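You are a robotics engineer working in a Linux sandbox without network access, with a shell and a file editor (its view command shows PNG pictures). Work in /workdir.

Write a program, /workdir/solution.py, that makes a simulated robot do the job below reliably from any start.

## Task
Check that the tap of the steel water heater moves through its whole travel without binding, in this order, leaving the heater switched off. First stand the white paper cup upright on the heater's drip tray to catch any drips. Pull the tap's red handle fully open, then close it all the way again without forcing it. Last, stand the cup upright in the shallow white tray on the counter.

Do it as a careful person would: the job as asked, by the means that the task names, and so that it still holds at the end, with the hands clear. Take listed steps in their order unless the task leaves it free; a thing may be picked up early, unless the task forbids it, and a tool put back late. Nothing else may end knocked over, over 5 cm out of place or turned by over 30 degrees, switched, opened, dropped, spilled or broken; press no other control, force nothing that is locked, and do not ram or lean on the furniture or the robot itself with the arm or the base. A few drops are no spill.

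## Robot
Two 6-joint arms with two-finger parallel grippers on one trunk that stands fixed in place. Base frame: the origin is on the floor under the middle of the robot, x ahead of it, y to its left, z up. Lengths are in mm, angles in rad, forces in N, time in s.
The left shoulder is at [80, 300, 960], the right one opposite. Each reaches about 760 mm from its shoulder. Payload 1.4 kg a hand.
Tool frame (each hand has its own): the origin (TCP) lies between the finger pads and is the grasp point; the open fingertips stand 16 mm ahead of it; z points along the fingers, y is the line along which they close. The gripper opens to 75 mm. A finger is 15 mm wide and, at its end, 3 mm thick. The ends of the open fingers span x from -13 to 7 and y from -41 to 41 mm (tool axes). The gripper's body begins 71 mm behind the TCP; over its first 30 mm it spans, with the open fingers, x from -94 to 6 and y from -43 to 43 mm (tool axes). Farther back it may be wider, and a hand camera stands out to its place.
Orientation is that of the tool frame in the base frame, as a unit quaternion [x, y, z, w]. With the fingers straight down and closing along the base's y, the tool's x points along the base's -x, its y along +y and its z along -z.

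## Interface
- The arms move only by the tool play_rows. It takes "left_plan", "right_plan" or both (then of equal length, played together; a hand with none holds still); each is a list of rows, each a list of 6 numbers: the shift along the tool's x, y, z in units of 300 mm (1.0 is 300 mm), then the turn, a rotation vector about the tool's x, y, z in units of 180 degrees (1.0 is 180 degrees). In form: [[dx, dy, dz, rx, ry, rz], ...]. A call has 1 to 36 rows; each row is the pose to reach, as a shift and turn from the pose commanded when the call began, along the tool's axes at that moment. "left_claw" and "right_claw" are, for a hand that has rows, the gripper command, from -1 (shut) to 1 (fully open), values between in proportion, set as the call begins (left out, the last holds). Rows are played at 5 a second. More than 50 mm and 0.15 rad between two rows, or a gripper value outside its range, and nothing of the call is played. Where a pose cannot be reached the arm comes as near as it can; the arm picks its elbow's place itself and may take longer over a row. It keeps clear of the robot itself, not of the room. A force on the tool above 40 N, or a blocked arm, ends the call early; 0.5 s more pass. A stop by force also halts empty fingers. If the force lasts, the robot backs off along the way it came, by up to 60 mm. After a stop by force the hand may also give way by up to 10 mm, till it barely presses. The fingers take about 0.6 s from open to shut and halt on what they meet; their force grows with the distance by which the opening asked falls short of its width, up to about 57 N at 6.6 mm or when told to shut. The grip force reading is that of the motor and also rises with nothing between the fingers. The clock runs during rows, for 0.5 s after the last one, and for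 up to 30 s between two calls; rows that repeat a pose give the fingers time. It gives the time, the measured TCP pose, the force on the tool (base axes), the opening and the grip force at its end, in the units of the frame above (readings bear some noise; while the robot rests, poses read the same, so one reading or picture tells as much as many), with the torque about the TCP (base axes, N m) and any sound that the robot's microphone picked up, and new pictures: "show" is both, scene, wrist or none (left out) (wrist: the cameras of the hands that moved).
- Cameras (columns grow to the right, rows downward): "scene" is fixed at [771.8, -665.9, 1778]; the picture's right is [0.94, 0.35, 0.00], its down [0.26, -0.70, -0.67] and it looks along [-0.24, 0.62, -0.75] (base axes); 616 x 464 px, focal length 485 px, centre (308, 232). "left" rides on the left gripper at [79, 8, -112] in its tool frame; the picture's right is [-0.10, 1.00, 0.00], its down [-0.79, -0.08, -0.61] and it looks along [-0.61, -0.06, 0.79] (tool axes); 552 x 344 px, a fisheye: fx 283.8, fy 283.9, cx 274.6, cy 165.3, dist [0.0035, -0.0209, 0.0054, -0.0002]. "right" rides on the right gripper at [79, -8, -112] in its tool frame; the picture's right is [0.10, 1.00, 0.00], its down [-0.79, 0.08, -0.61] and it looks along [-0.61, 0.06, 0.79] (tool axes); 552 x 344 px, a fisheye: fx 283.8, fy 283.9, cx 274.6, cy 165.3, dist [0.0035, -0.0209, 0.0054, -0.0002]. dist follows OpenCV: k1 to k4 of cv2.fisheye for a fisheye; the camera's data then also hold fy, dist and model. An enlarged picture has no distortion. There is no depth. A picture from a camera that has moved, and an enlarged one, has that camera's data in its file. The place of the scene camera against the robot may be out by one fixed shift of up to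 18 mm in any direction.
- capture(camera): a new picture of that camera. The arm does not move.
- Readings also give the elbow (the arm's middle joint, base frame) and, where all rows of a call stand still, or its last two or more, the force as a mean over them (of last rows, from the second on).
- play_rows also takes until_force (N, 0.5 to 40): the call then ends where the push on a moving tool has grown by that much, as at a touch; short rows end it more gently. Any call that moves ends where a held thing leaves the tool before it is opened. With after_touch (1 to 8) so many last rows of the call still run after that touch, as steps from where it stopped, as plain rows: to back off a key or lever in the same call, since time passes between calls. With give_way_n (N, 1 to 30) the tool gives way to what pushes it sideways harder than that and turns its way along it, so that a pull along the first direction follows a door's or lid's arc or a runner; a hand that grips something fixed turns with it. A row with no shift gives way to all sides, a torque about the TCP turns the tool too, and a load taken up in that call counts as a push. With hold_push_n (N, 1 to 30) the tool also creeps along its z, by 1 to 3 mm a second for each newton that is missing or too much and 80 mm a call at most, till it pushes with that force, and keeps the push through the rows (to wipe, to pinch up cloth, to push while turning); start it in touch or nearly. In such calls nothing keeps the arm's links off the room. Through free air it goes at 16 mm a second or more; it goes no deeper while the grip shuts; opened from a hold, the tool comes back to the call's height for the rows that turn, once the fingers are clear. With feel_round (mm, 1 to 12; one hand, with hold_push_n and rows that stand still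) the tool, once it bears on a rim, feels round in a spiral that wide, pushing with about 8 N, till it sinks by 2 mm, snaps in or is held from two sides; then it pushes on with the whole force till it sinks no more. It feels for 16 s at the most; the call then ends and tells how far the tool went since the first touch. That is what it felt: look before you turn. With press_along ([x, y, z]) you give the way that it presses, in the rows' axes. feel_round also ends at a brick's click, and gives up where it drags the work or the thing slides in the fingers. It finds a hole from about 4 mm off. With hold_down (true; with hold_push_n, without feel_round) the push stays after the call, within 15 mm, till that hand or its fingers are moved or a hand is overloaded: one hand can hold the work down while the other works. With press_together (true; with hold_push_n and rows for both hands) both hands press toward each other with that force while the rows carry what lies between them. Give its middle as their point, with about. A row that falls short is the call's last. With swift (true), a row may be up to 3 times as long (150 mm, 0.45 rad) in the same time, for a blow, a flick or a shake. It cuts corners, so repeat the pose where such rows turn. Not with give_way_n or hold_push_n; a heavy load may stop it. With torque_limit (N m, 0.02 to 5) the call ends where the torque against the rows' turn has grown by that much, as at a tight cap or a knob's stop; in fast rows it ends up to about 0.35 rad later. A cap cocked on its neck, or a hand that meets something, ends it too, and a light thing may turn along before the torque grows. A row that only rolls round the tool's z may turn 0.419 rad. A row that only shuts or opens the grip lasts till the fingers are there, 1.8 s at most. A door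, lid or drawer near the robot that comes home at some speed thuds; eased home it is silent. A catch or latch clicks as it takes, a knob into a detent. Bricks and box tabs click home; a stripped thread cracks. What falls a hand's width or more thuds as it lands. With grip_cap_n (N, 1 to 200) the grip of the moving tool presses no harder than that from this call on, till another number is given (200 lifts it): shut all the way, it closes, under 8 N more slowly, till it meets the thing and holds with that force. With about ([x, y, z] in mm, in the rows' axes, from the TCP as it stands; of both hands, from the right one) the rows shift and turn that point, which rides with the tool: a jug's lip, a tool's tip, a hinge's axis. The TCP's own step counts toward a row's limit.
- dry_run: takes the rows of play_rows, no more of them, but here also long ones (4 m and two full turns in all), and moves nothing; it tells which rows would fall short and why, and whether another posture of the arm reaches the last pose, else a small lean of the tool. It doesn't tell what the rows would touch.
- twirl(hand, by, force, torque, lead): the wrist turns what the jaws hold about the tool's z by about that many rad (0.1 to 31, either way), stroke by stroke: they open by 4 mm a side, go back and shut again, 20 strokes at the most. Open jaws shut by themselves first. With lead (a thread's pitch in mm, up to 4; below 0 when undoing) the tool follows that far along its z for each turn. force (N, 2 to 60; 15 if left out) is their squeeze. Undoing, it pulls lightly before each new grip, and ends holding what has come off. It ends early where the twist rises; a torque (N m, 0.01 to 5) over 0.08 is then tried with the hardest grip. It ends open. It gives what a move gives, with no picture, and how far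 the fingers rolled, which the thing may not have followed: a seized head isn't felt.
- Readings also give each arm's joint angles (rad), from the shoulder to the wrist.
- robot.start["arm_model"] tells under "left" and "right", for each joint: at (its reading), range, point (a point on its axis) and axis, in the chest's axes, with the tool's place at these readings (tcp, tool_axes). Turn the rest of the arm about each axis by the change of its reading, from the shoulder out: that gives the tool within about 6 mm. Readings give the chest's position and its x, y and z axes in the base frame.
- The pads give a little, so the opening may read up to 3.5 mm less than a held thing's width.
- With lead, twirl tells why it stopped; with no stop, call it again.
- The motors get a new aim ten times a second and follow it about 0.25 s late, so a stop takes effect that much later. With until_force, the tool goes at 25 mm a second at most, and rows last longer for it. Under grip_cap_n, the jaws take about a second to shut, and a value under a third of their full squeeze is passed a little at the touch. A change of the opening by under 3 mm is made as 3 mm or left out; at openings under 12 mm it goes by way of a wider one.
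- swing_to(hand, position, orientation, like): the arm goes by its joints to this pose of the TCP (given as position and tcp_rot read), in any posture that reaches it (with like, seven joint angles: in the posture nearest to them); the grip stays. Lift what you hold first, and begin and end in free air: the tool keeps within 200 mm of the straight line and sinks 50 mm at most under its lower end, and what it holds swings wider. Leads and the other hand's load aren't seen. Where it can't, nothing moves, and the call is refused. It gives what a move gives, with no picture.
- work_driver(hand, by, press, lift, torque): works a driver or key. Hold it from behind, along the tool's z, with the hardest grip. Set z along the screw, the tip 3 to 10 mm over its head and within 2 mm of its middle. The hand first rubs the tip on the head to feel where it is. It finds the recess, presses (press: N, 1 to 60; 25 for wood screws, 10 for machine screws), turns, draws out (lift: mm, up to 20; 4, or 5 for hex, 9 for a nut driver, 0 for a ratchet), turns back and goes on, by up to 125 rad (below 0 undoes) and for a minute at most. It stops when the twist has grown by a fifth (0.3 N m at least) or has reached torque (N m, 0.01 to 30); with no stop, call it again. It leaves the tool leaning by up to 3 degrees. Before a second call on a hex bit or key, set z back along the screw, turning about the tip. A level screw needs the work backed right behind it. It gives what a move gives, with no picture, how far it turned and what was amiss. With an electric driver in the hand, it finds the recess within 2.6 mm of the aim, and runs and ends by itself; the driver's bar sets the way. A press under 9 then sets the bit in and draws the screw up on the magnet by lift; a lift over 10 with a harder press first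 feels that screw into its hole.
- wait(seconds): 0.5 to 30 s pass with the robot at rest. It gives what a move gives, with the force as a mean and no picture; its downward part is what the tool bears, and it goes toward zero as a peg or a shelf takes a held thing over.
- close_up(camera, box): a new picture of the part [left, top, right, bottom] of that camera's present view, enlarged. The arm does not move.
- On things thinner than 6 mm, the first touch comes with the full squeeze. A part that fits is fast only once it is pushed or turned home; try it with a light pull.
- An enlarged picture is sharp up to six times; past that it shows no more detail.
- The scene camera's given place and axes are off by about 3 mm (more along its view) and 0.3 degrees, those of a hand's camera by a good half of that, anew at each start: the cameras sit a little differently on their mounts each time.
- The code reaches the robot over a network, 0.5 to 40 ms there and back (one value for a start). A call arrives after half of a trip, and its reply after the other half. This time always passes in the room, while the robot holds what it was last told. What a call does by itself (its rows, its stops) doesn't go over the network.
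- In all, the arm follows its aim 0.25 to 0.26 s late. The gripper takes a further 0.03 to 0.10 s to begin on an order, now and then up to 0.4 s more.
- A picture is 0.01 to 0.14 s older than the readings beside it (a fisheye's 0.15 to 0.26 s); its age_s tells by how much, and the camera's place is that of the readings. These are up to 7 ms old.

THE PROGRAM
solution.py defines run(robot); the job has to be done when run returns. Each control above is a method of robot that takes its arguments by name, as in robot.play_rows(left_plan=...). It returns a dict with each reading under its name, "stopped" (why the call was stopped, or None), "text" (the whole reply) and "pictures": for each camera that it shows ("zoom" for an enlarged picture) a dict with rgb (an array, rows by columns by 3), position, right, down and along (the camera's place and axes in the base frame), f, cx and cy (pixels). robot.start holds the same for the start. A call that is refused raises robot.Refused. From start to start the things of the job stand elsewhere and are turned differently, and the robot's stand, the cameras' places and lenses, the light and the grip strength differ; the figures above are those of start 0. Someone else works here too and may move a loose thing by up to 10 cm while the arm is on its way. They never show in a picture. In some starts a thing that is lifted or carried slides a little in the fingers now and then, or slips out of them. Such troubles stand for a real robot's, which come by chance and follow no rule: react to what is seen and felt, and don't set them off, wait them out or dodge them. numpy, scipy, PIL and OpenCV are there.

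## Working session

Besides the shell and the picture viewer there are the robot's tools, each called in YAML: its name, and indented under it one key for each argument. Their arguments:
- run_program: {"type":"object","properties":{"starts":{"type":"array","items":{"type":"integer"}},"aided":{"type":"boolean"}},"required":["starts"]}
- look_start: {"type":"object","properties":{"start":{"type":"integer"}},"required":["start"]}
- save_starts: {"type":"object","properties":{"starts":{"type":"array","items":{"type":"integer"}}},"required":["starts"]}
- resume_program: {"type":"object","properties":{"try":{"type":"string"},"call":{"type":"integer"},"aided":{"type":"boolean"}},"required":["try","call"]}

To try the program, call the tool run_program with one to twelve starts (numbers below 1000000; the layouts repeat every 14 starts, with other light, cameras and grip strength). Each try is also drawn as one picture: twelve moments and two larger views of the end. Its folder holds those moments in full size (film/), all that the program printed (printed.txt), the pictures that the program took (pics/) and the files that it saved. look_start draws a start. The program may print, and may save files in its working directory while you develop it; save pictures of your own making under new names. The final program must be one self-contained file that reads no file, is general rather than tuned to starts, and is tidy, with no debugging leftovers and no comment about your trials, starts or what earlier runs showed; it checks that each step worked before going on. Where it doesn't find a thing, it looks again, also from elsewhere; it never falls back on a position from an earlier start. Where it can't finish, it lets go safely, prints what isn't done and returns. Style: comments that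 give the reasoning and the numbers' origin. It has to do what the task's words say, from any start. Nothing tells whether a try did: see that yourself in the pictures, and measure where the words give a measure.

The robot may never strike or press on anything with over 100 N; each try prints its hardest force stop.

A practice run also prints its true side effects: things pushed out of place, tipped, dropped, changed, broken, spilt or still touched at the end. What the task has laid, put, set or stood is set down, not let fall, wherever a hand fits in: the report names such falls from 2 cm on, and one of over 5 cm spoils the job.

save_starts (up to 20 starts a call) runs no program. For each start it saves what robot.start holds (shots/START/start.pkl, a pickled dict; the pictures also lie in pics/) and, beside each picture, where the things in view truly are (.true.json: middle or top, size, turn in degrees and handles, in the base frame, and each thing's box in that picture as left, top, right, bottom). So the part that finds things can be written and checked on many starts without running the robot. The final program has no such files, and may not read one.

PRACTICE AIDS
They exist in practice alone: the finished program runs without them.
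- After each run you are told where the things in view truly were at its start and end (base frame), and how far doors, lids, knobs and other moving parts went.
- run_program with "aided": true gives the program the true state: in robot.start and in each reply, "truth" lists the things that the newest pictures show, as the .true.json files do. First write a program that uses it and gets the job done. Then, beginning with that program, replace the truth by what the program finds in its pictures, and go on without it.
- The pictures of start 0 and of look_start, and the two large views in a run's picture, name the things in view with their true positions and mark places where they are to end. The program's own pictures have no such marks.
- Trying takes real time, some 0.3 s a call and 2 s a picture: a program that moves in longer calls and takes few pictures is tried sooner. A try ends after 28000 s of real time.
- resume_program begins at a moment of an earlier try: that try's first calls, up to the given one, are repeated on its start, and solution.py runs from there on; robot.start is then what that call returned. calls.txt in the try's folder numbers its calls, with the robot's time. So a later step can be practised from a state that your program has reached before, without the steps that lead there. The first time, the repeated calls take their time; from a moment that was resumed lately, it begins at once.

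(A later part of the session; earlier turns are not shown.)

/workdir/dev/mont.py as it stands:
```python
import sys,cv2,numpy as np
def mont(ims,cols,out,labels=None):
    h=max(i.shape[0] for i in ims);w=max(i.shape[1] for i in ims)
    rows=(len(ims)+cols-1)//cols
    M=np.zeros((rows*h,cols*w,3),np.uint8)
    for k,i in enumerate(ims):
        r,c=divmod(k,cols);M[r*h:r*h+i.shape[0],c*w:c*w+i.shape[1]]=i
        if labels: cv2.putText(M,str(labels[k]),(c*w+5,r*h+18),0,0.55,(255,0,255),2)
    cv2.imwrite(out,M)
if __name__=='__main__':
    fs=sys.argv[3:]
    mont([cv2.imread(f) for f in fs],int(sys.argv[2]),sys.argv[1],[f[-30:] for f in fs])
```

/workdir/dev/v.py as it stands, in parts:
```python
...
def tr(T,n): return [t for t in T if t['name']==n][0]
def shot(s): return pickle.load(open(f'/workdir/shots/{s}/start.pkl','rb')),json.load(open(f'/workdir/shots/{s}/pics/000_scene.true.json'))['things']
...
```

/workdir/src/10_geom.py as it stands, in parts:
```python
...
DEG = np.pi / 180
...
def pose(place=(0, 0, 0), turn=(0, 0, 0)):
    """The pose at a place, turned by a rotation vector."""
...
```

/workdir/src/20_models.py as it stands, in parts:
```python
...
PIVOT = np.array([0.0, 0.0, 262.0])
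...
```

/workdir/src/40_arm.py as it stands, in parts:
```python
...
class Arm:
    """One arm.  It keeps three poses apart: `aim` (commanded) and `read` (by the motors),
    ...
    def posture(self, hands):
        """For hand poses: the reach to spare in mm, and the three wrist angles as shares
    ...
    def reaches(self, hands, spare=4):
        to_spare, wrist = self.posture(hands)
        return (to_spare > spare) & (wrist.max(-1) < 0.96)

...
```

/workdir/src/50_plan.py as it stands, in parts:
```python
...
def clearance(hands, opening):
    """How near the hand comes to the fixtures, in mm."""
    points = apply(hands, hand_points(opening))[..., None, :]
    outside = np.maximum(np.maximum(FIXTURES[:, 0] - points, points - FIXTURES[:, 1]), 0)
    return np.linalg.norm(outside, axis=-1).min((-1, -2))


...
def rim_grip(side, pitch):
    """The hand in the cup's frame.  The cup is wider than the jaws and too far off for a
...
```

```bash
cd /workdir && cat src/60_job.py dev/trace.py dev/v.py
```

```text
# ----------------------------------------------------------------------------
# The job
# ----------------------------------------------------------------------------

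CUP_SQUEEZE = 10.0
SEEN = 0.5


def around(place, across, step, up=0, up_step=1):
    """Upright poses on a grid round a place."""
    line = np.arange(-(across // step), across // step + 1) * step
    return pose(place + grid(line, line, np.arange(-(up // up_step), up // up_step + 1) * up_step))


def inside(span, places, margin=0.0):
    x, y = places[..., 0], places[..., 1]
    return ((x > span[0] - margin) & (x < span[1] + margin)
            & (y > span[2] - margin) & (y < span[3] + margin))


HEATER_FOOT = (HEATER_FRONT, HEATER_BACK, -HEATER_HALF, HEATER_HALF)


class Job:
    def __init__(self, robot):
        self.robot = robot
        self.arms = [Arm(robot, side) for side in ("left", "right")]
        self.scene_frame = np.eye(4)
        self.tap_angle = 0.0
        self.tray = None

    def scene(self, place=None, size=None):
        if place is None:
            data = self.robot.capture(camera="scene")["pictures"]["scene"]
        else:
            whole = Picture(self.robot.start["pictures"]["scene"], self.scene_frame)
            share = size * whole.focal[1] / np.linalg.norm(place - place_of(whole.pose)) / whole.size[1]
            half = whole.size / 2 * np.clip(share, 1 / 6, 0.9)
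            middle = np.clip(whole.project(place), half, whole.size - half)
            box = [int(v) for v in (*(middle - half), *(middle + half))]
            data = self.robot.close_up(camera="scene", box=box)["pictures"]["zoom"]
        picture = Picture(data, self.scene_frame)
        for arm in self.arms:
            arm.hide_in(picture)
        return picture

    def nearest_arm(self, place):
        return min(self.arms, key=lambda arm: np.linalg.norm(place - arm.shoulder))

    def find_heater(self):
        model = heater_with_handle(0.0)
        ways = grid(np.arange(450, 950, 8), np.arange(-450, 450, 8), [COUNTER_HEIGHT], np.arange(-30, 31, 10) * DEG)
        rough = self.scene().find(model, pose(ways[:, :3], Z * ways[:, 3:]), [20, 20, 12, .005, .005, .1], needed=0.4)
        fit = self.scene(apply(rough.pose, [PIVOT - 30 * Z])[0], 580).find(
            model, rough.pose @ around(0, 12, 4, 12, 4), [20, 20, 12, .005, .005, .05], needed=0.4)
        self.scene_frame = inverse(fit.pose)
        for arm in self.arms:
            arm.frame = self.scene_frame

    def find_tray(self):
        ways = grid(np.arange(-220, 260, 10), np.arange(-650, 650, 10), [0], np.arange(0, 180, 6) * DEG)
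        ways = ways[~inside(DRIP_FRAME, ways, 80) & ~inside(HEATER_FOOT, ways, 80)]
        spread = [20, 20, 2, .003, .003, .1]
        rough = self.scene().find(tray_model, pose(ways[:, :3], Z * ways[:, 3:]), spread)
        fit = self.scene(place_of(rough.pose), 420).find(tray_model, rough.pose @ around(0, 24, 3), spread)
        self.tray = fit.pose

    def ground(self, places):
        height = np.where(inside(DRIP_FRAME, places), DRIP_TOP, 0.0)
        if self.tray is not None:
            in_tray = (np.abs(apply(inverse(self.tray), places)[..., :2]) < TRAY_HALF).all(-1)
            height = np.where(in_tray.reshape(height.shape), TRAY_FLOOR, height)
        return height

    def standing(self, places):
        places = np.array(places, float)
        places[..., 2] = self.ground(places) + CUP_HEIGHT
        return pose(places)

    def ready_pose(self, arm):
        return arm.frame @ hand_pose(arm.column + [330, 0, 150], 0, 45 * DEG)

    def look_pose(self, arm, place, back, up, pitch):
        heading = arm.heading_to(place)
        hands = hand_pose(place + Z * up - ring(heading) * np.arange(back, 600, 10)[:, None], heading, pitch)
        return hands[np.argmax(arm.reaches(hands, 10))]

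    def sight_heater(self, arm, doubt=9):
        picture = arm.picture()
        swing = np.arange(-doubt, doubt + 0.1, 0.75) * DEG
        errors = grid([0], [0], [-25, 0, 25], swing, swing, np.array([-4, 0, 4]) * DEG)
        candidates = picture.pose @ pose(errors[:, :3], errors[:, 3:]) @ inverse(picture.pose)
        fit = picture.find(heater_with_handle(self.tap_angle), candidates, [20, 20, 20, .06, .06, .06], 3.0, 0.25, 20)
        if fit.score < SEEN:
            raise Setback("the hand's camera doesn't find the heater")
        arm.correct(inverse(fit.pose) @ arm.hand)
        picture.pose = inverse(fit.pose) @ picture.pose
        return picture

    def sight_drip_tray(self, arm):
        arm.go(self.look_pose(arm, SPOUT * [1, 1, 0], 190, 205, 54 * DEG))
        arm.set_jaws(FULL_OPENING)
        return self.sight_heater(arm)

    def find_cup(self):
        places = grid(np.arange(-260, 300, 5), np.arange(-650, 700, 5), [0])
        everywhere = self.standing(places[~inside(HEATER_FOOT, places, 30)])
        spread = [20, 20, 2, .005, .005, 0]
        rough = self.scene().find(cup_model, everywhere, spread)
        fit = self.scene(place_of(rough.pose) - 50 * Z, 260).find(cup_model, around(place_of(rough.pose), 15, 3), [20, 20, 5, .005, .005, 0])
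        if fit.score > SEEN:
            return self.standing(place_of(fit.pose))
        for arm in self.arms:
            arm.go(self.ready_pose(arm))
            self.sight_drip_tray(arm)
            arm.go(arm.frame @ hand_pose(arm.column + [330, 0, 160], 0, 57 * DEG))
            fit = arm.picture(wide=True).find(cup_model, everywhere, [20, 20, 10, .03, .03, 0])
            if fit.score > SEEN:
                return self.standing(place_of(fit.pose))
        raise Setback("the cup is not to be seen")

    def sight_cup(self, arm, cup, across, step, up):
        fit = arm.picture().find(cup_model, around(place_of(cup), across, step, up, step), [15, 15, 15, .05, .05, 0], 3.0, 0.35, 20)
        if fit.score < SEEN:
            raise Setback("the cup is not where it was")
        in_hand = inverse(arm.hand) @ fit.pose
        level = pose(place_of(self.standing(place_of(fit.pose))), np.cross(fit.pose[:3, 2], Z)) @ pose(-place_of(fit.pose))
        arm.correct(level @ arm.hand, Z)
        return pose(place_of(arm.hand @ in_hand))

    def sight_grip(self, arm, grip):
        """The hand in the frame of the cup that it holds."""
        ways = grid(*[np.arange(-6, 7, 3)] * 3, [-8 * DEG, 0, 8 * DEG], np.arange(-24, 25, 4) * DEG, [-8 * DEG, 0, 8 * DEG])
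        candidates = arm.hand @ pose(ways[:, :3], ways[:, 3:]) @ inverse(grip)
        fit = arm.picture().find(cup_model, candidates, [10, 10, 10, .1, .1, 0], 3.0, 0.3, 20)
        if fit.score < 0.4:
            raise Setback("the cup is not in the hand")
        return inverse(fit.pose) @ arm.hand

    def choose_grip(self, arm, cup, goal):
        options = []
        for side in (-1, 1):
            for pitch in np.arange(34, 5, -2):
                grip = rim_grip(side, pitch * DEG)
                cost = best_hand(arm, cup, grip)[0] + best_hand(arm, goal, grip)[0]
                options.append((cost + (34 - pitch) / 3 + 1.5 * (side * cup[1, 3] > 100), grip))
        cost, grip = min(options, key=lambda option: option[0])
        if np.isinf(cost):
            raise Setback("the cup is out of reach")
        return grip

    def pick(self, arm, cup, goal):
        arm.go(self.look_pose(arm, place_of(cup), 130, 90, 40 * DEG))
        cup = self.sight_cup(arm, cup, 120, 6, 24)
        grip = self.choose_grip(arm, cup, goal)
        hand = best_hand(arm, cup, grip)[1]
        arm.set_jaws(CUP_OPENING)
        arm.go(shifted(off_rim(hand, cup), 10 * Z - 25 * hand[:3, 2]), speed=100)
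        seen = self.sight_cup(arm, cup, 24, 3, 15)
        hand = shifted(hand, place_of(seen) - place_of(cup))
        arm.nudge(off_rim(hand, seen), 50)
        arm.ease(hand)
        arm.set_jaws(0, CUP_SQUEEZE)
        arm.nudge(shifted(arm.hand, 15 * Z - 10 * hand[:3, 2]))
        return self.sight_grip(arm, grip)

    def carry(self, arm, grip, goal, height):
        hand = best_hand(arm, goal, grip)[1]
        ahead = unit(hand[:3, 2] * [1, 1, 0])
        here = place_of(arm.hand @ inverse(grip))
        back = unit(arm.hand[:3, 2] * [1, 1, 0])
        stops = [here - 10 * back, here - back * max(10, (here[0] + 110) / back[0]), place_of(goal) - 75 * ahead, place_of(goal) - 12 * ahead]
        for i, stop in enumerate(stops):
            over = pose([*stop[:2], height + CUP_HEIGHT])
            arm.nudge(best_hand(arm, over, grip)[1] if i < 2 else shifted(hand, place_of(over) - place_of(goal)), 80)

    def set_down(self, arm, grip, goal):
        grip = self.sight_grip(arm, grip)
        hand = best_hand(arm, goal, grip)[1]
        arm.ease(shifted(hand, 3 * Z))
        stalled = 0
        for _ in range(6):
            before = arm.hand[2, 3]
            arm.nudge(shifted(arm.hand, -4 * Z), 20)
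            stalled = stalled + 1 if before - arm.hand[2, 3] < 1.6 else 0
            if stalled == 2:
                break
        arm.set_jaws(CUP_OPENING - 6)
        away = off_rim(arm.hand, goal)
        arm.nudge(shifted(away, 8 * Z), 40)
        arm.go(shifted(away, 10 * Z - 70 * hand[:3, 2]), speed=100)

    def hand_angle(self, arm):
        x, _, z = place_of(arm.hand) - PIVOT
        return np.arctan2(-x, z)

    def read_tap(self):
        fit = self.scene(PIVOT + [-30, 0, 50], 200).find(handle_model, handle_pose(np.arange(-6, 70, 1.0) * DEG), [1, 1, 1, .003, .1, 0], needed=0.5)
        self.tap_angle = -turn_of(fit.pose)[1]

    def turn_tap(self, arm, goal, squeeze=15):
        way = np.sign(goal - self.tap_angle)
        hand = tap_hand(arm, self.tap_angle)
        back = -unit(hand[:3, 2] * [1, 1, 0])
        arm.set_jaws(TAP_OPENING)
        arm.go(shifted(hand, 75 * back))
        self.sight_heater(arm, 4.5)
        arm.ease(hand)
        arm.set_jaws(0, squeeze)
        stalled = 0
        for _ in range(30):
            before = self.hand_angle(arm)
            step = (8 if way * (goal - before) > 12 * DEG else 4) * DEG
            arm.nudge(tap_hand(arm, before + way * step))
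            stalled = stalled + 1 if way * (self.hand_angle(arm) - before) < 0.25 * step else 0
            if way * (goal - self.hand_angle(arm)) < (8 if stalled >= 2 else -6) * DEG:
                break
        arm.steer([arm.read], 60)
        arm.set_jaws(TAP_OPENING)
        arm.go(shifted(arm.hand, -70 * unit(arm.hand[:3, 2] * [1, 1, 0])), speed=80)
        arm.go(self.look_pose(arm, PIVOT, 200, 70, 10 * DEG))
        self.read_tap()

    def park(self, arm):
        arm.go(self.ready_pose(arm))
        arm.steer([arm.home], 160)

    def run(self):
        self.find_heater()
        self.find_tray()
        self.read_tap()
        cup = self.find_cup()
        arm = self.nearest_arm(place_of(cup))
        arm.go(self.ready_pose(arm))
        self.sight_drip_tray(arm)
        goal = self.standing(SPOUT - 6 * X)
        grip = self.pick(arm, cup, goal)
        self.carry(arm, grip, goal, DRIP_TOP + 18)
        self.set_down(arm, grip, goal)
        arm.go(self.look_pose(arm, PIVOT, 200, 70, 10 * DEG))
        arm.set_jaws(FULL_OPENING)
        self.sight_heater(arm)
        self.turn_tap(arm, TAP_TRAVEL)
        self.turn_tap(arm, 0)
        self.park(arm)
        arm = self.nearest_arm(place_of(self.tray))
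        cup = self.find_cup()
        self.find_tray()
        arm.go(self.ready_pose(arm))
        self.sight_drip_tray(arm)
        goal = self.standing(place_of(self.tray))
        grip = self.pick(arm, cup, goal)
        self.carry(arm, grip, goal, TRAY_RIM + 16)
        self.set_down(arm, grip, goal)
        self.park(arm)
        self.find_cup()


def run(robot):
    Job(robot).run()


# ---- dev trace (not in the final program) ----
import sys as _sys, time as _time, pickle as _pickle
np.set_printoptions(precision=1,suppress=True,linewidth=200)
_LOG=open('log.txt','w');_N=[0];_TR={}
def _log(*a): print(*a,file=_LOG,flush=True)
def _who(skip=2):
    f=_sys._getframe(skip);n=[]
    while f and len(n)<3:
        if f.f_code.co_name not in('steer','play','run','_run','<lambda>','<module>','_run_code','run_path','_run_module_code'): n.append(f.f_code.co_name)
        f=f.f_back
    return '<'.join(n)
def _v(a): return '['+' '.join('%.0f'%x for x in a)+']'
def _truth(r):
    o=''
    for t in r.get('truth',[]) or []:
        if t['name']=='paper cup': s='CUP%s t%s z%s'%(_v(t['centre']),t['tilt'],'%.0f'%(t['foot_top_z'][0]-860))
        elif t['name']=='hot water tap': s='TAP %s'%t['now']
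        elif t['name']=='tasting tray' and 'top' in t: s='TRAY%s %s'%(_v(t['top']),t['yaw'])
        else: continue
        if _TR.get(t['name'])!=s: o+=' '+s
        _TR[t['name']]=s
    return o
class _R:
    def __init__(s,r): s._r=r;s.start=r.start;s.Refused=r.Refused;s.n=0;s.last=None;s.t=''
    def __getattr__(s,k):
        def f(**kw):
            s.n+=1;r=getattr(s._r,k)(**kw);s.last=r;s.t+=_truth(r);r.pop('truth',None);return r
        return f
_play=Arm.play
def _p(s,aims,**o):
    try: _play(s,aims,**o)
    finally:
        r=s.robot.last;ex=[l for l in r['text'].split('\n') if not l.startswith(('left_','right_','chest','clock','left joints','right joints'))]
        z=s.hand[:3,2]
        _log('#%d %.0fs %s %s h%s y%.0f p%.0f lag%s%s F%s w%.1f g%.0f%s'%(s.robot.n,r.get('clock',0),s.side[0],_who(),_v(place_of(s.hand)),np.arctan2(z[1],z[0])/DEG,-np.arcsin(z[2])/DEG,_v(place_of(s.read)-place_of(s.aim)),_v(turn_of(inverse(s.aim)@s.read)/DEG),_v(s.force),s.opening,r.get(s.side+'_grasp_force',0),s.robot.t),*ex);s.robot.t=''
Arm.play=_p
_find=Picture.find
def _f(s,model,cands,*a,**k):
    t=_time.process_time();fit=_find(s,model,cands,*a,**k);_N[0]+=1
    im=s.rgb[...,::-1].copy();im[s.free==0]=im[s.free==0]*0.7+np.array([50,0,0])
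    seen,px,n,vis=s.outline(model,fit.pose,10)
    for p,q in zip(px[vis],n[vis]): cv2.line(im,tuple((p*16).astype(int)),tuple(((p+q*4)*16).astype(int)),(0,255,0),1,cv2.LINE_AA,4)
    cv2.putText(im,'%s %.2f'%(_who(),fit.score),(5,im.shape[0]-8),0,.45,(0,255,255),1);cv2.imwrite('f%02d.jpg'%_N[0],im)
    g=s.gradients;s.gradients={};_pickle.dump((s.__dict__,fit.pose,fit.score,model.__name__,_who(),cands[len(cands)//2]),open('f%02d.pkl'%_N[0],'wb'));s.gradients=g
    _log('  f%02d FIT %s %s %.2f'%(_N[0],model.__name__,_who(),fit.score),place_of(fit.pose),'axis',fit.pose[:2,2]/DEG,'turn',turn_of(fit.pose)/DEG,'%.1fs'%(_time.process_time()-t));return fit
Picture.find=_f
_si=Setback.__init__
def _s(s,*a): _si(s,*a);_log('  SETBACK',_who(),*a)
Setback.__init__=_s
_run=run
def run(robot):
    r=_R(robot);_log(_truth(robot.start),[t['pivot'] for t in robot.start.get('truth',[]) if t['name']=='hot water tap']);_run(r)
import pickle,sys,glob,time,json
for f in sorted(glob.glob('/workdir/src/*.py')): exec(compile(open(f).read(),f,'exec'))
from mont import mont
np.set_printoptions(precision=1,suppress=True,linewidth=200)
def load(s): return pickle.load(open(f'/workdir/runs/005_start{s}/data.pkl','rb'))
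def tr(T,n): return [t for t in T if t['name']==n][0]
def shot(s): return pickle.load(open(f'/workdir/shots/{s}/start.pkl','rb')),json.load(open(f'/workdir/shots/{s}/pics/000_scene.true.json'))['things']
def draw(pic,*items,im=None):
    if im is None:
        im=pic.rgb[...,::-1].copy();im[pic.free==0]=im[pic.free==0]*0.7+np.array([60,0,0])
    for model,T in items:
        seen,px,n,vis=pic.outline(model,T,10)
        for p,q in zip(px[vis],n[vis]): cv2.line(im,tuple((p*16).astype(int)),tuple(((p+q*3)*16).astype(int)),(0,255,0),1,cv2.LINE_AA,4)
    return im
```

```bash
cd /workdir && ls runs runs/007_start0 && cat runs/007_start0/log.txt && cat runs/007_start4/log.txt && cat runs/007_start8/log.txt
```

```text
runs:
002_start17
002_start4
003_start4
004_start4
005_start0
005_start17
005_start4
005_start6
005_start7
005_start8
006_start0
006_start4
006_start7
007_start0
007_start4
007_start8

runs/007_start0:
calls.txt
f01.jpg
f01.pkl
f02.jpg
f02.pkl
f03.jpg
f03.pkl
f04.jpg
f04.pkl
f05.jpg
f05.pkl
f06.jpg
f06.pkl
f07.jpg
f07.pkl
f08.jpg
f08.pkl
f09.jpg
f09.pkl
f10.jpg
f10.pkl
f11.jpg
f11.pkl
film
film.png
log.txt
pics
printed.txt
solution.py
 CUP[511 311 913] t0 z0 TAP 0.0 TRAY[603 -277 864] 30.0 [[700.0, 20.0, 1122.0]]
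  f01 FIT model find_heater<_run_module_as_main 0.75 [705.8  26.2 864.5] axis [-0. -0.] turn [ 0. -0. -0.] 2.1s
  f02 FIT model find_heater<_run_module_as_main 0.85 [706.3  25.7 864.7] axis [-0.2  0.2] turn [-0.2 -0.2 -0.1] 0.3s
  f03 FIT tray_model find_tray<_run_module_as_main 0.95 [ -95.2 -298.1   -0.1] axis [-0.  0.] turn [-0.  -0.  30.3] 1.4s
  f04 FIT tray_model find_tray<_run_module_as_main 0.97 [ -96.1 -297.6    0.1] axis [ 0. -0.] turn [ 0.  -0.  30.4] 0.1s
  f05 FIT handle_model read_tap<_run_module_as_main 0.92 [ -0.5   0.1 262.1] axis [-0.1  0. ] turn [-0.  -0.1  0. ] 0.1s
  f06 FIT cup_model find_cup<_run_module_as_main 0.73 [-189.9  291.2  105.1] axis [0. 0.] turn [-0.  0.  0.] 0.5s
  f07 FIT cup_model find_cup<_run_module_as_main 0.67 [-190.5  295.3  102.8] axis [0.1 0.1] turn [-0.1  0.1  0. ] 0.1s
#8 7s l go<_run_module_as_main h[-318 274 241] y0 p47 lag[-2 1 -6][0 1 0] F[-1 -1 -2] w75.1 g0
#9 10s l go<sight_drip_tray<_run_module_as_main h[-215 79 208] y-24 p54 lag[-1 2 3][-0 -0 -0] F[-8 4 -6] w75.1 g0
#10 11s l set_jaws<sight_drip_tray<_run_module_as_main h[-215 80 208] y-24 p54 lag[-1 2 3][-0 -0 -0] F[-4 1 -2] w75.1 g0
  f08 FIT model sight_heater<sight_drip_tray<_run_module_as_main 0.83 [-16.6  -5.7 -25.9] axis [ 3.3 -1.2] turn [ 1.2  3.4 -1.7] 0.6s
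#12 14s l go<pick<_run_module_as_main h[-319 291 195] y2 p40 lag[1 1 -0][-0 0 -0] F[2 -1 1] w75.1 g0
  f09 FIT cup_model sight_cup<pick<_run_module_as_main 0.77 [-191.2  292.1  106.9] axis [-0.8 -1.3] turn [ 1.3 -0.8  0. ] 0.4s
#14 16s l set_jaws<pick<_run_module_as_main h[-322 287 195] y1 p41 lag[1 1 -0][-0 0 -0] F[3 -1 2] w34.6 g0
#15 18s l go<pick<_run_module_as_main h[-236 247 163] y-4 p31 lag[-0 1 5][-0 -0 -1] F[-0 1 2] w34.6 g0
  f10 FIT cup_model sight_cup<pick<_run_module_as_main 0.66 [-197.4  283.9  105.6] axis [0.9 0.2] turn [-0.2  0.9  0. ] 0.2s
#17 20s l nudge<pick<_run_module_as_main h[-217 245 129] y-4 p33 lag[-4 2 -2][0 1 -0] F[-3 0 -1] w34.6 g0
#18 21s l nudge<ease<pick h[-204 243 122] y-4 p31 lag[0 1 5][-0 -0 -0] F[0 0 2] w34.6 g0
#19 23s l nudge<ease<pick h[-201 243 103] y-4 p32 lag[0 1 4][-0 -0 0] F[-0 0 1] w34.6 g0
#20 24s l nudge<ease<pick h[-198 242 96] y-4 p32 lag[-1 1 2][-0 0 0] F[-1 1 2] w34.6 g0
#21 28s l set_jaws<pick<_run_module_as_main h[-197 242 96] y-4 p32 lag[0 0 2][-0 -0 0] F[-3 1 0] w7.4 g14 CUP[512 307 913] t1 z0
#22 30s l nudge<pick<_run_module_as_main h[-207 243 106] y-4 p33 lag[-2 1 -9][0 1 0] F[-1 0 -2] w6.8 g36 CUP[502 308 922] t1 z8
  f11 FIT cup_model sight_grip<pick<_run_module_as_main 0.77 [-204.3  282.7  113.5] axis [-2.4 -0.3] turn [ 0.4 -2.4 -2.3] 0.4s
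 CUP[794 363 913] t0 z0 TAP 0.0 TRAY[768 -323 864] -16.0 [[700.0, 20.0, 1122.0]]
  f01 FIT model find_heater<_run_module_as_main 0.77 [698.5  14.8 858.6] axis [-0.   0.1] turn [-0.1 -0.  -0.2] 2.1s
  f02 FIT model find_heater<_run_module_as_main 0.84 [698.   14.9 858.3] axis [-0.1  0. ] turn [-0.  -0.1 -0.3] 0.2s
  f03 FIT tray_model find_tray<_run_module_as_main 0.90 [  68.3 -346.8   -0.7] axis [ 0. -0.] turn [  0.    0.  163.8] 1.4s
  f04 FIT tray_model find_tray<_run_module_as_main 0.89 [  68.9 -344.8   -1. ] axis [ 0. -0.] turn [  0.1  -0.  163.7] 0.1s
  f05 FIT handle_model read_tap<_run_module_as_main 0.92 [ -0.1  -0.  262. ] axis [ 0.1 -0. ] turn [0.  0.1 0. ] 0.1s
  f06 FIT cup_model find_cup<_run_module_as_main 0.41 [-190.8  514.6  104.9] axis [-0.  0.] turn [-0. -0.  0.] 0.5s
  f07 FIT cup_model find_cup<_run_module_as_main 0.30 [-189.4  510.6  105.8] axis [-0.  0.] turn [-0. -0.  0.] 0.1s
#8 7s l go<find_cup<_run_module_as_main h[-309 285 250] y1 p46 lag[-0 1 -2][-0 1 -0] F[3 1 1] w75.1 g0
#9 10s l go<sight_drip_tray<find_cup h[-212 83 209] y-24 p54 lag[-0 2 4][-0 -0 -0] F[-5 4 -4] w75.1 g0
#10 11s l set_jaws<sight_drip_tray<find_cup h[-212 83 209] y-24 p54 lag[-0 2 4][-0 -0 -0] F[-5 3 -5] w75.1 g0
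  f08 FIT model sight_heater<sight_drip_tray<find_cup 0.83 [16.8 -7.3 33.6] axis [-5.2 -0.3] turn [ 0.4 -5.2 -2. ] 0.6s
#12 14s l go<find_cup<_run_module_as_main h[-290 283 254] y1 p57 lag[5 -0 -1][-0 -0 -0] F[2 -1 2] w75.1 g0
  f09 FIT cup_model find_cup<_run_module_as_main 0.83 [ 87.  352.6 106.9] axis [0.2 0.1] turn [-0.1  0.2  0. ] 0.5s
#14 16s l go<_run_module_as_main h[-294 284 246] y1 p46 lag[1 0 0][-0 1 -0] F[3 0 3] w75.1 g0
#15 18s l go<sight_drip_tray<_run_module_as_main h[-211 85 207] y-25 p54 lag[0 2 2][-0 -0 -0] F[-3 1 -1] w75.1 g0
#16 20s l set_jaws<sight_drip_tray<_run_module_as_main h[-211 85 207] y-25 p54 lag[0 2 2][-0 -0 -0] F[-3 1 -2] w75.1 g0
  f10 FIT model sight_heater<sight_drip_tray<_run_module_as_main 0.81 [ 1.1  2.4 -0.1] axis [-0.1 -0.2] turn [ 0.2 -0.1  0.3] 0.6s
#18 23s l go<pick<_run_module_as_main h[-43 335 201] y5 p39 lag[-0 -5 6][0 -1 0] F[-1 0 1] w75.1 g0
  f11 FIT cup_model sight_cup<pick<_run_module_as_main 0.75 [ 99.5 349.  110.5] axis [-0.6 -1. ] turn [ 1.  -0.6  0. ] 0.4s
#20 25s l set_jaws<pick<_run_module_as_main h[-44 332 196] y5 p40 lag[-0 -5 5][0 -0 0] F[2 0 2] w33.5 g0
#21 27s l go<pick<_run_module_as_main h[48 308 158] y-5 p23 lag[-4 3 2][-0 1 -0] F[-8 0 -2] w33.5 g0
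  f12 FIT cup_model sight_cup<pick<_run_module_as_main 0.70 [ 89.7 344.5 106.3] axis [ 0.5 -1. ] turn [1.  0.5 0. ] 0.2s
#23 29s l nudge<pick<_run_module_as_main h[72 299 141] y-6 p21 lag[-2 1 8][-0 -0 -0] F[-9 0 -1] w33.5 g0
#24 31s l nudge<ease<pick h[80 299 118] y-6 p21 lag[-2 1 6][0 -0 -0] F[-15 1 -1] w33.5 g0
#25 32s l nudge<ease<pick h[87 300 110] y-5 p21 lag[-1 1 8][0 -1 0] F[-11 -1 -2] w33.5 g0
#26 33s l nudge<ease<pick h[88 299 106] y-6 p21 lag[-1 0 13][0 -1 0] F[-1 0 2] w33.5 g0
#27 37s l set_jaws<pick<_run_module_as_main h[91 299 108] y-5 p21 lag[2 1 14][-0 -2 0] F[-6 0 0] w7.0 g26 CUP[792 360 915] t4 z-1
#28 39s l nudge<pick<_run_module_as_main h[85 300 108] y-5 p22 lag[5 1 -4][-0 -1 0] F[9 -0 1] w6.8 g24 CUP[787 360 914] t3 z-1
  f13 FIT cup_model sight_grip<pick<_run_module_as_main 0.69 [ 86.9 342.3 108.4] axis [-6.4  0.6] turn [  0.5  -6.5 -19.7] 0.4s
 CUP[778 360 913] t0 z0 TAP 0.0 TRAY[642 -258 864] 167.0 [[750.0, 120.0, 1122.0]]
  f01 FIT model find_heater<_run_module_as_main 0.78 [759.9 107.4 864.8] axis [-0.1  0. ] turn [-0.  -0.1 -0.5] 2.1s
  f02 FIT model find_heater<_run_module_as_main 0.87 [760.3 108.1 864. ] axis [-0.1 -0.1] turn [ 0.1 -0.1 -0.5] 0.2s
  f03 FIT tray_model find_tray<_run_module_as_main 0.76 [ 132.  -610.3   -0. ] axis [0. 0.] turn [  -0.    -0.  -179.9] 1.4s
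  f04 FIT tray_model find_tray<_run_module_as_main 0.70 [ 126.9 -621.5   -0. ] axis [0. 0.] turn [  -0.1   -0.  -180. ] 0.1s
  f05 FIT handle_model read_tap<_run_module_as_main 0.90 [ -0.1   0.1 262.1] axis [0.1 0. ] turn [-0.   0.1  0. ] 0.0s
  f06 FIT cup_model find_cup<_run_module_as_main 0.66 [ 27.5 240.6 105. ] axis [ 0. -0.] turn [0. 0. 0.] 0.5s
  f07 FIT cup_model find_cup<_run_module_as_main 0.60 [ 27.5 241.1 105.9] axis [0.1 0. ] turn [-0.   0.1  0. ] 0.1s
#8 7s l go<_run_module_as_main h[-372 190 242] y1 p46 lag[-1 1 -5][-0 1 -0] F[0 -0 -3] w75.0 g0
#9 10s l go<sight_drip_tray<_run_module_as_main h[-225 53 207] y-15 p54 lag[-2 2 2][-0 -0 -0] F[-7 2 -4] w75.0 g0
#10 11s l set_jaws<sight_drip_tray<_run_module_as_main h[-225 53 207] y-15 p54 lag[-2 2 2][-0 -0 -0] F[-7 2 -4] w75.0 g0
  f08 FIT model sight_heater<sight_drip_tray<_run_module_as_main 0.81 [-13.9  24.2 -22.7] axis [ 3.2 -0.4] turn [0.5 3.2 2.2] 0.6s
#12 14s l go<pick<_run_module_as_main h[-121 230 199] y5 p40 lag[0 2 4][-0 -0 0] F[4 -0 2] w75.0 g0
  f09 FIT cup_model sight_cup<pick<_run_module_as_main 0.72 [ 27.2 245.8 106.7] axis [-0.4 -0.6] turn [ 0.6 -0.4  0. ] 0.4s
#14 16s l set_jaws<pick<_run_module_as_main h[-121 228 195] y5 p40 lag[2 1 1][-0 -0 -0] F[4 1 2] w34.1 g0
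#15 18s l go<pick<_run_module_as_main h[-23 207 157] y-5 p18 lag[-3 2 2][-0 1 -0] F[-7 1 -1] w34.1 g0
  f10 FIT cup_model sight_cup<pick<_run_module_as_main 0.70 [ 20.5 233.5 104.7] axis [0.4 0.7] turn [-0.7  0.4  0. ] 0.2s
#17 20s l nudge<pick<_run_module_as_main h[2 194 142] y-7 p17 lag[-1 1 7][-0 -0 0] F[-7 1 -0] w34.1 g0
#18 22s l nudge<ease<pick h[10 195 120] y-6 p18 lag[-1 2 4][-0 -0 0] F[-9 1 -2] w34.1 g0
#19 24s l nudge<ease<pick h[17 194 113] y-6 p17 lag[0 2 7][0 -1 0] F[-10 -1 -1] w34.1 g0
#20 25s l nudge<ease<pick h[19 193 108] y-6 p18 lag[0 2 10][-0 -1 0] F[-4 -1 0] w34.1 g0
#21 28s l set_jaws<pick<_run_module_as_main h[20 193 104] y-6 p18 lag[1 2 7][-0 -0 0] F[-7 -0 -1] w11.2 g6 CUP[778 355 914] t2 z-1
#22 30s l nudge<pick<_run_module_as_main h[11 192 103] y-6 p19 lag[2 0 -12][0 1 0] F[9 1 -0] w9.7 g19 CUP[768 352 914] t1 z0
  f11 FIT cup_model sight_grip<pick<_run_module_as_main 0.73 [ 13.6 232.3  94.6] axis [-3.7  0.5] turn [-0.3 -3.7 -8.8] 0.4s
```

```bash
cd /workdir && cat dev/mont.py && python3 dev/mont.py /tmp/m.jpg 3 runs/007_start0/f0[3-9].jpg runs/007_start0/f1*.jpg; nproc
```

```text
import sys,cv2,numpy as np
def mont(ims,cols,out,labels=None):
    h=max(i.shape[0] for i in ims);w=max(i.shape[1] for i in ims)
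    rows=(len(ims)+cols-1)//cols
    M=np.zeros((rows*h,cols*w,3),np.uint8)
    for k,i in enumerate(ims):
        r,c=divmod(k,cols);M[r*h:r*h+i.shape[0],c*w:c*w+i.shape[1]]=i
        if labels: cv2.putText(M,str(labels[k]),(c*w+5,r*h+18),0,0.55,(255,0,255),2)
    cv2.imwrite(out,M)
if __name__=='__main__':
    fs=sys.argv[3:]
    mont([cv2.imread(f) for f in fs],int(sys.argv[2]),sys.argv[1],[f[-30:] for f in fs])
2
```

```bash
cd /workdir && python3 dev/mont.py /tmp/m.jpg 3 runs/007_start0/f08.jpg runs/007_start0/f10.jpg runs/007_start0/f11.jpg runs/007_start4/f13.jpg runs/007_start8/f03.jpg runs/007_start8/f11.jpg
```

```text
(no output)
```

View /tmp/m.jpg

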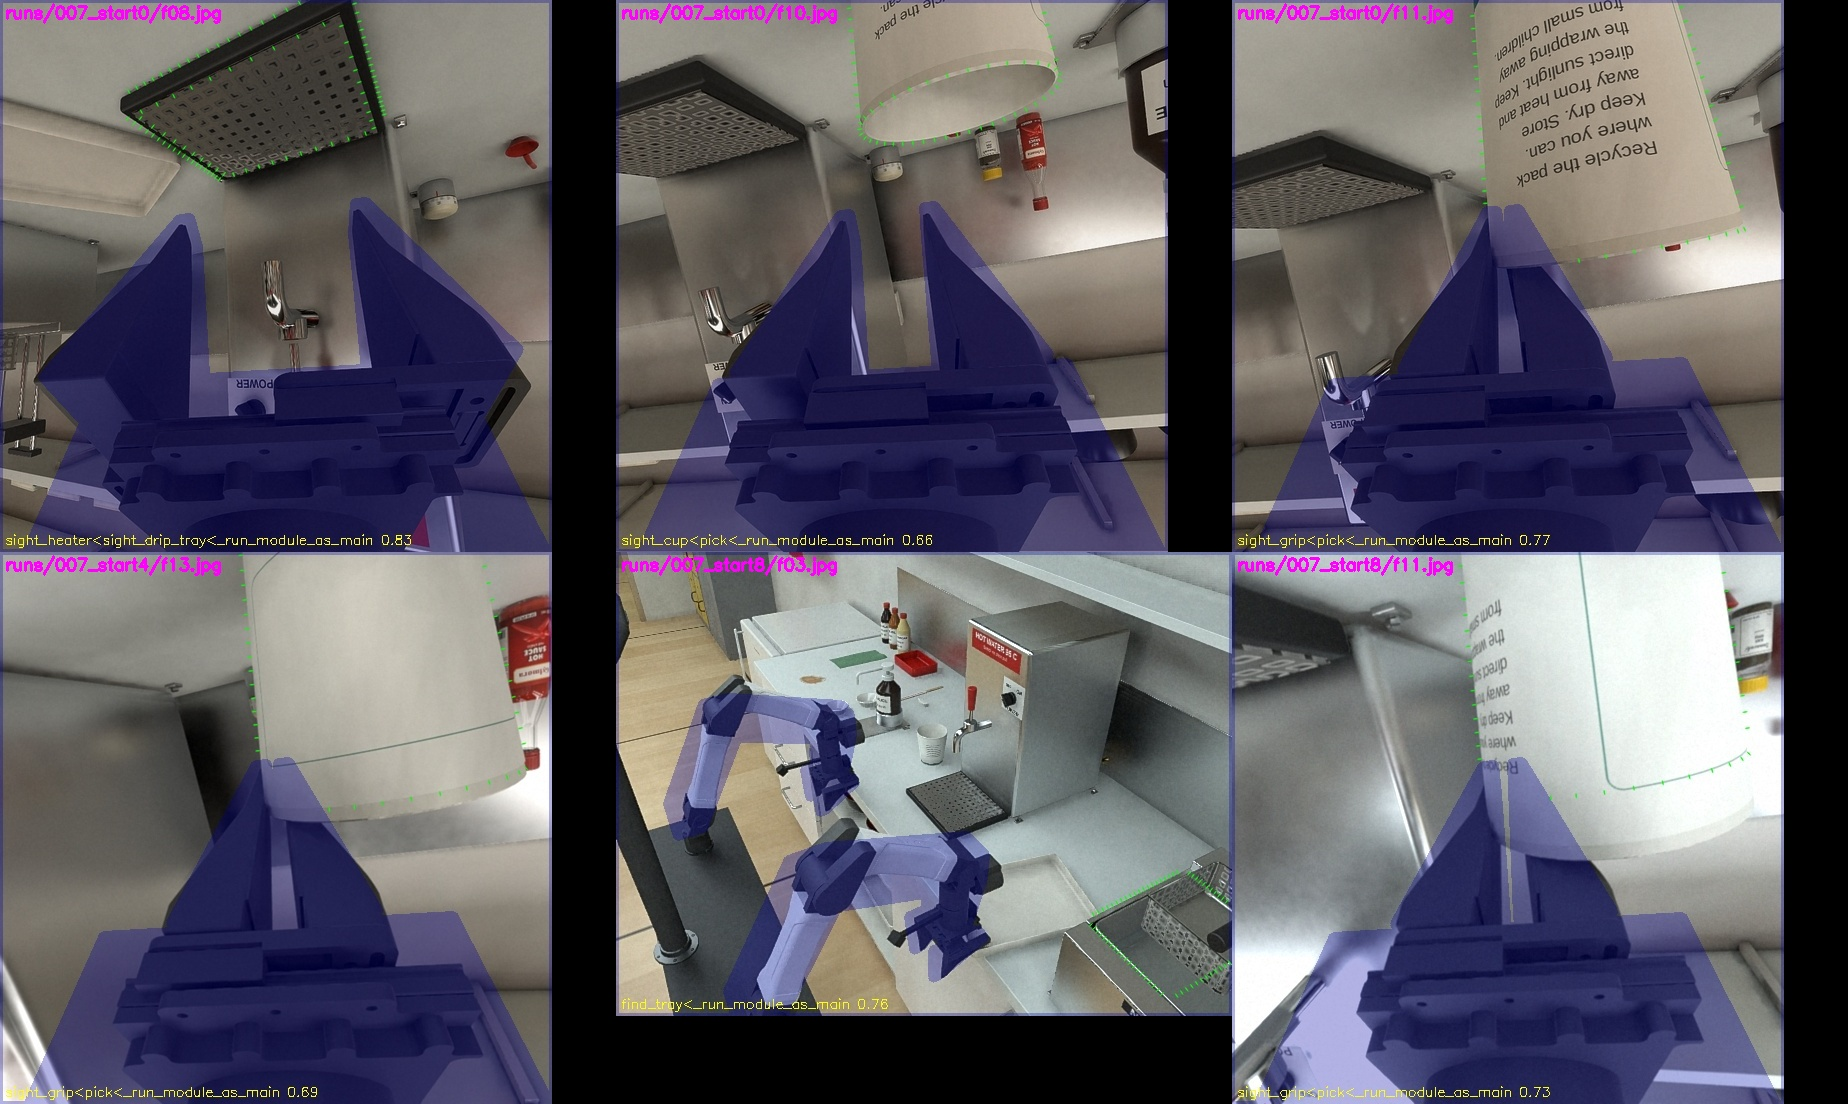

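```bash
cd /workdir/dev && cat > t4.py <<'E'
from v import *
class R: pass
for s in [0,1,2,3,4,5,6,7,8,9,10,12,13]:
    st,T=shot(s);r=R();r.start=st
    P=np.array(tr(T,'hot water tap')['pivot'])-PIVOT
    out=[]
    for side in('left','right'):
        a=Arm(r,side);a.frame=pose(-P)
        for sd in(-1,1):
            best=[]
            for spare in(4,15):
                b=0
                for p in range(6,60,2):
                    hands=pose([-46,0,129])@pose(turn=Z*np.arange(-60,60,4)[:,None]*DEG)@rim_grip(sd,p*DEG)
                    ok=a.reaches(hands,spare)&(a.posture(hands)[1][:,1]<0.35)
                    if ok.any(): b=p;c=clearance(hands[ok],34).max()
                best.append('%d(%d)'%(b,c))
            out.append(side[0]+'%+d '%sd+'/'.join(best))
    t=[x for x in T if x['name']=='tasting tray']
    c=[x for x in T if x['name']=='paper cup']
    print(s,P[:2],' '.join(out),'tray',(np.array(t[0]['top'])-P)[:2] if t else None,t[0]['yaw'] if t else None,'cup',(np.array(c[0]['centre'])-P)[:2] if c else None)
for s in (8,0,7):
    st,T=shot(s);P=np.array(tr(T,'hot water tap')['pivot'])-PIVOT
    print(s,[(x['name'],[int(v) for v in np.array(x.get('centre',x.get('top',x.get('pivot'))))-P],x.get('size')) for x in T if (np.array(x.get('centre',x.get('top',x.get('pivot'))))-P)[1]<-100])
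E
python3 t4.py
```

```text
0 [700.  20.] l-1 38(1)/36(2) l+1 38(0)/36(0) r-1 34(0)/30(4) r+1 34(3)/30(6) tray [ -97. -297.] 30.0 cup [-189.  291.]
1 [700.  70.] l-1 44(0)/40(3) l+1 42(0)/40(0) r-1 28(4)/24(5) r+1 28(6)/24(8) tray [ -12. -337.] 145.0 cup [-150.  355.]
2 [700. 120.] l-1 46(0)/44(0) l+1 46(0)/44(0) r-1 18(7)/14(7) r+1 18(9)/14(10) tray [ -82. -410.] 171.0 cup [-109.  183.]
3 [700.  70.] l-1 44(0)/40(3) l+1 44(0)/40(0) r-1 28(4)/24(5) r+1 28(6)/24(8) tray [ -85. -403.] 20.0 cup [ -6. 175.]
4 [700.  20.] l-1 38(1)/36(2) l+1 38(0)/36(0) r-1 34(0)/30(4) r+1 34(3)/30(6) tray [  68. -343.] -16.0 cup [ 94. 343.]
5 [700.  70.] l-1 44(0)/40(3) l+1 42(0)/40(0) r-1 28(4)/24(5) r+1 28(6)/24(8) tray [ -64. -371.] 86.0 cup [-201.  177.]
6 [700.  70.] l-1 44(0)/40(3) l+1 44(0)/40(0) r-1 28(4)/24(5) r+1 28(6)/24(8) tray [-103. -300.] -11.0 cup [-145.  361.]
7 [700. 120.] l-1 46(0)/44(0) l+1 46(0)/44(0) r-1 18(7)/14(7) r+1 18(9)/14(10) tray [-118. -362.] -37.0 cup [-152.  238.]
8 [750. 120.] l-1 36(1)/32(4) l+1 36(0)/32(3) r-1 0(3)/0(3) r+1 0(3)/0(3) tray [-108. -378.] 167.0 cup [ 28. 240.]
9 [700.  20.] l-1 38(1)/36(2) l+1 38(0)/36(0) r-1 34(0)/30(4) r+1 34(3)/30(6) tray [  12. -356.] -8.0 cup [-156.  330.]
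10 [700.  70.] l-1 44(0)/40(3) l+1 44(0)/40(0) r-1 28(4)/24(5) r+1 28(6)/24(8) tray [  -4. -350.] 100.0 cup [ 10. 227.]
12 [700. 120.] l-1 46(0)/44(0) l+1 46(0)/44(0) r-1 18(7)/14(7) r+1 18(9)/14(10) tray [ -41. -341.] -75.0 cup [-138.  403.]
13 [700. 120.] l-1 46(0)/44(0) l+1 46(0)/44(0) r-1 18(7)/14(7) r+1 18(9)/14(10) tray [   1. -422.] -161.0 cup [-24. 385.]
8 [('tasting tray', [-108, -378, 4], [270.0, 190.0]), ('tasting tray', [-108, -378, 15], [300.0, 220.0, 30.0]), ('noodle boiler power switch', [-213, -755, 60], None)]
0 [('tasting tray', [-97, -297, 4], [270.0, 190.0]), ('tasting tray', [-97, -297, 15], [300.0, 220.0, 30.0])]
7 [('tasting tray', [-118, -362, 4], [270.0, 190.0]), ('tasting tray', [-118, -362, 15], [300.0, 220.0, 30.0]), ('noodle boiler power switch', [-213, -755, 60], None)]
```

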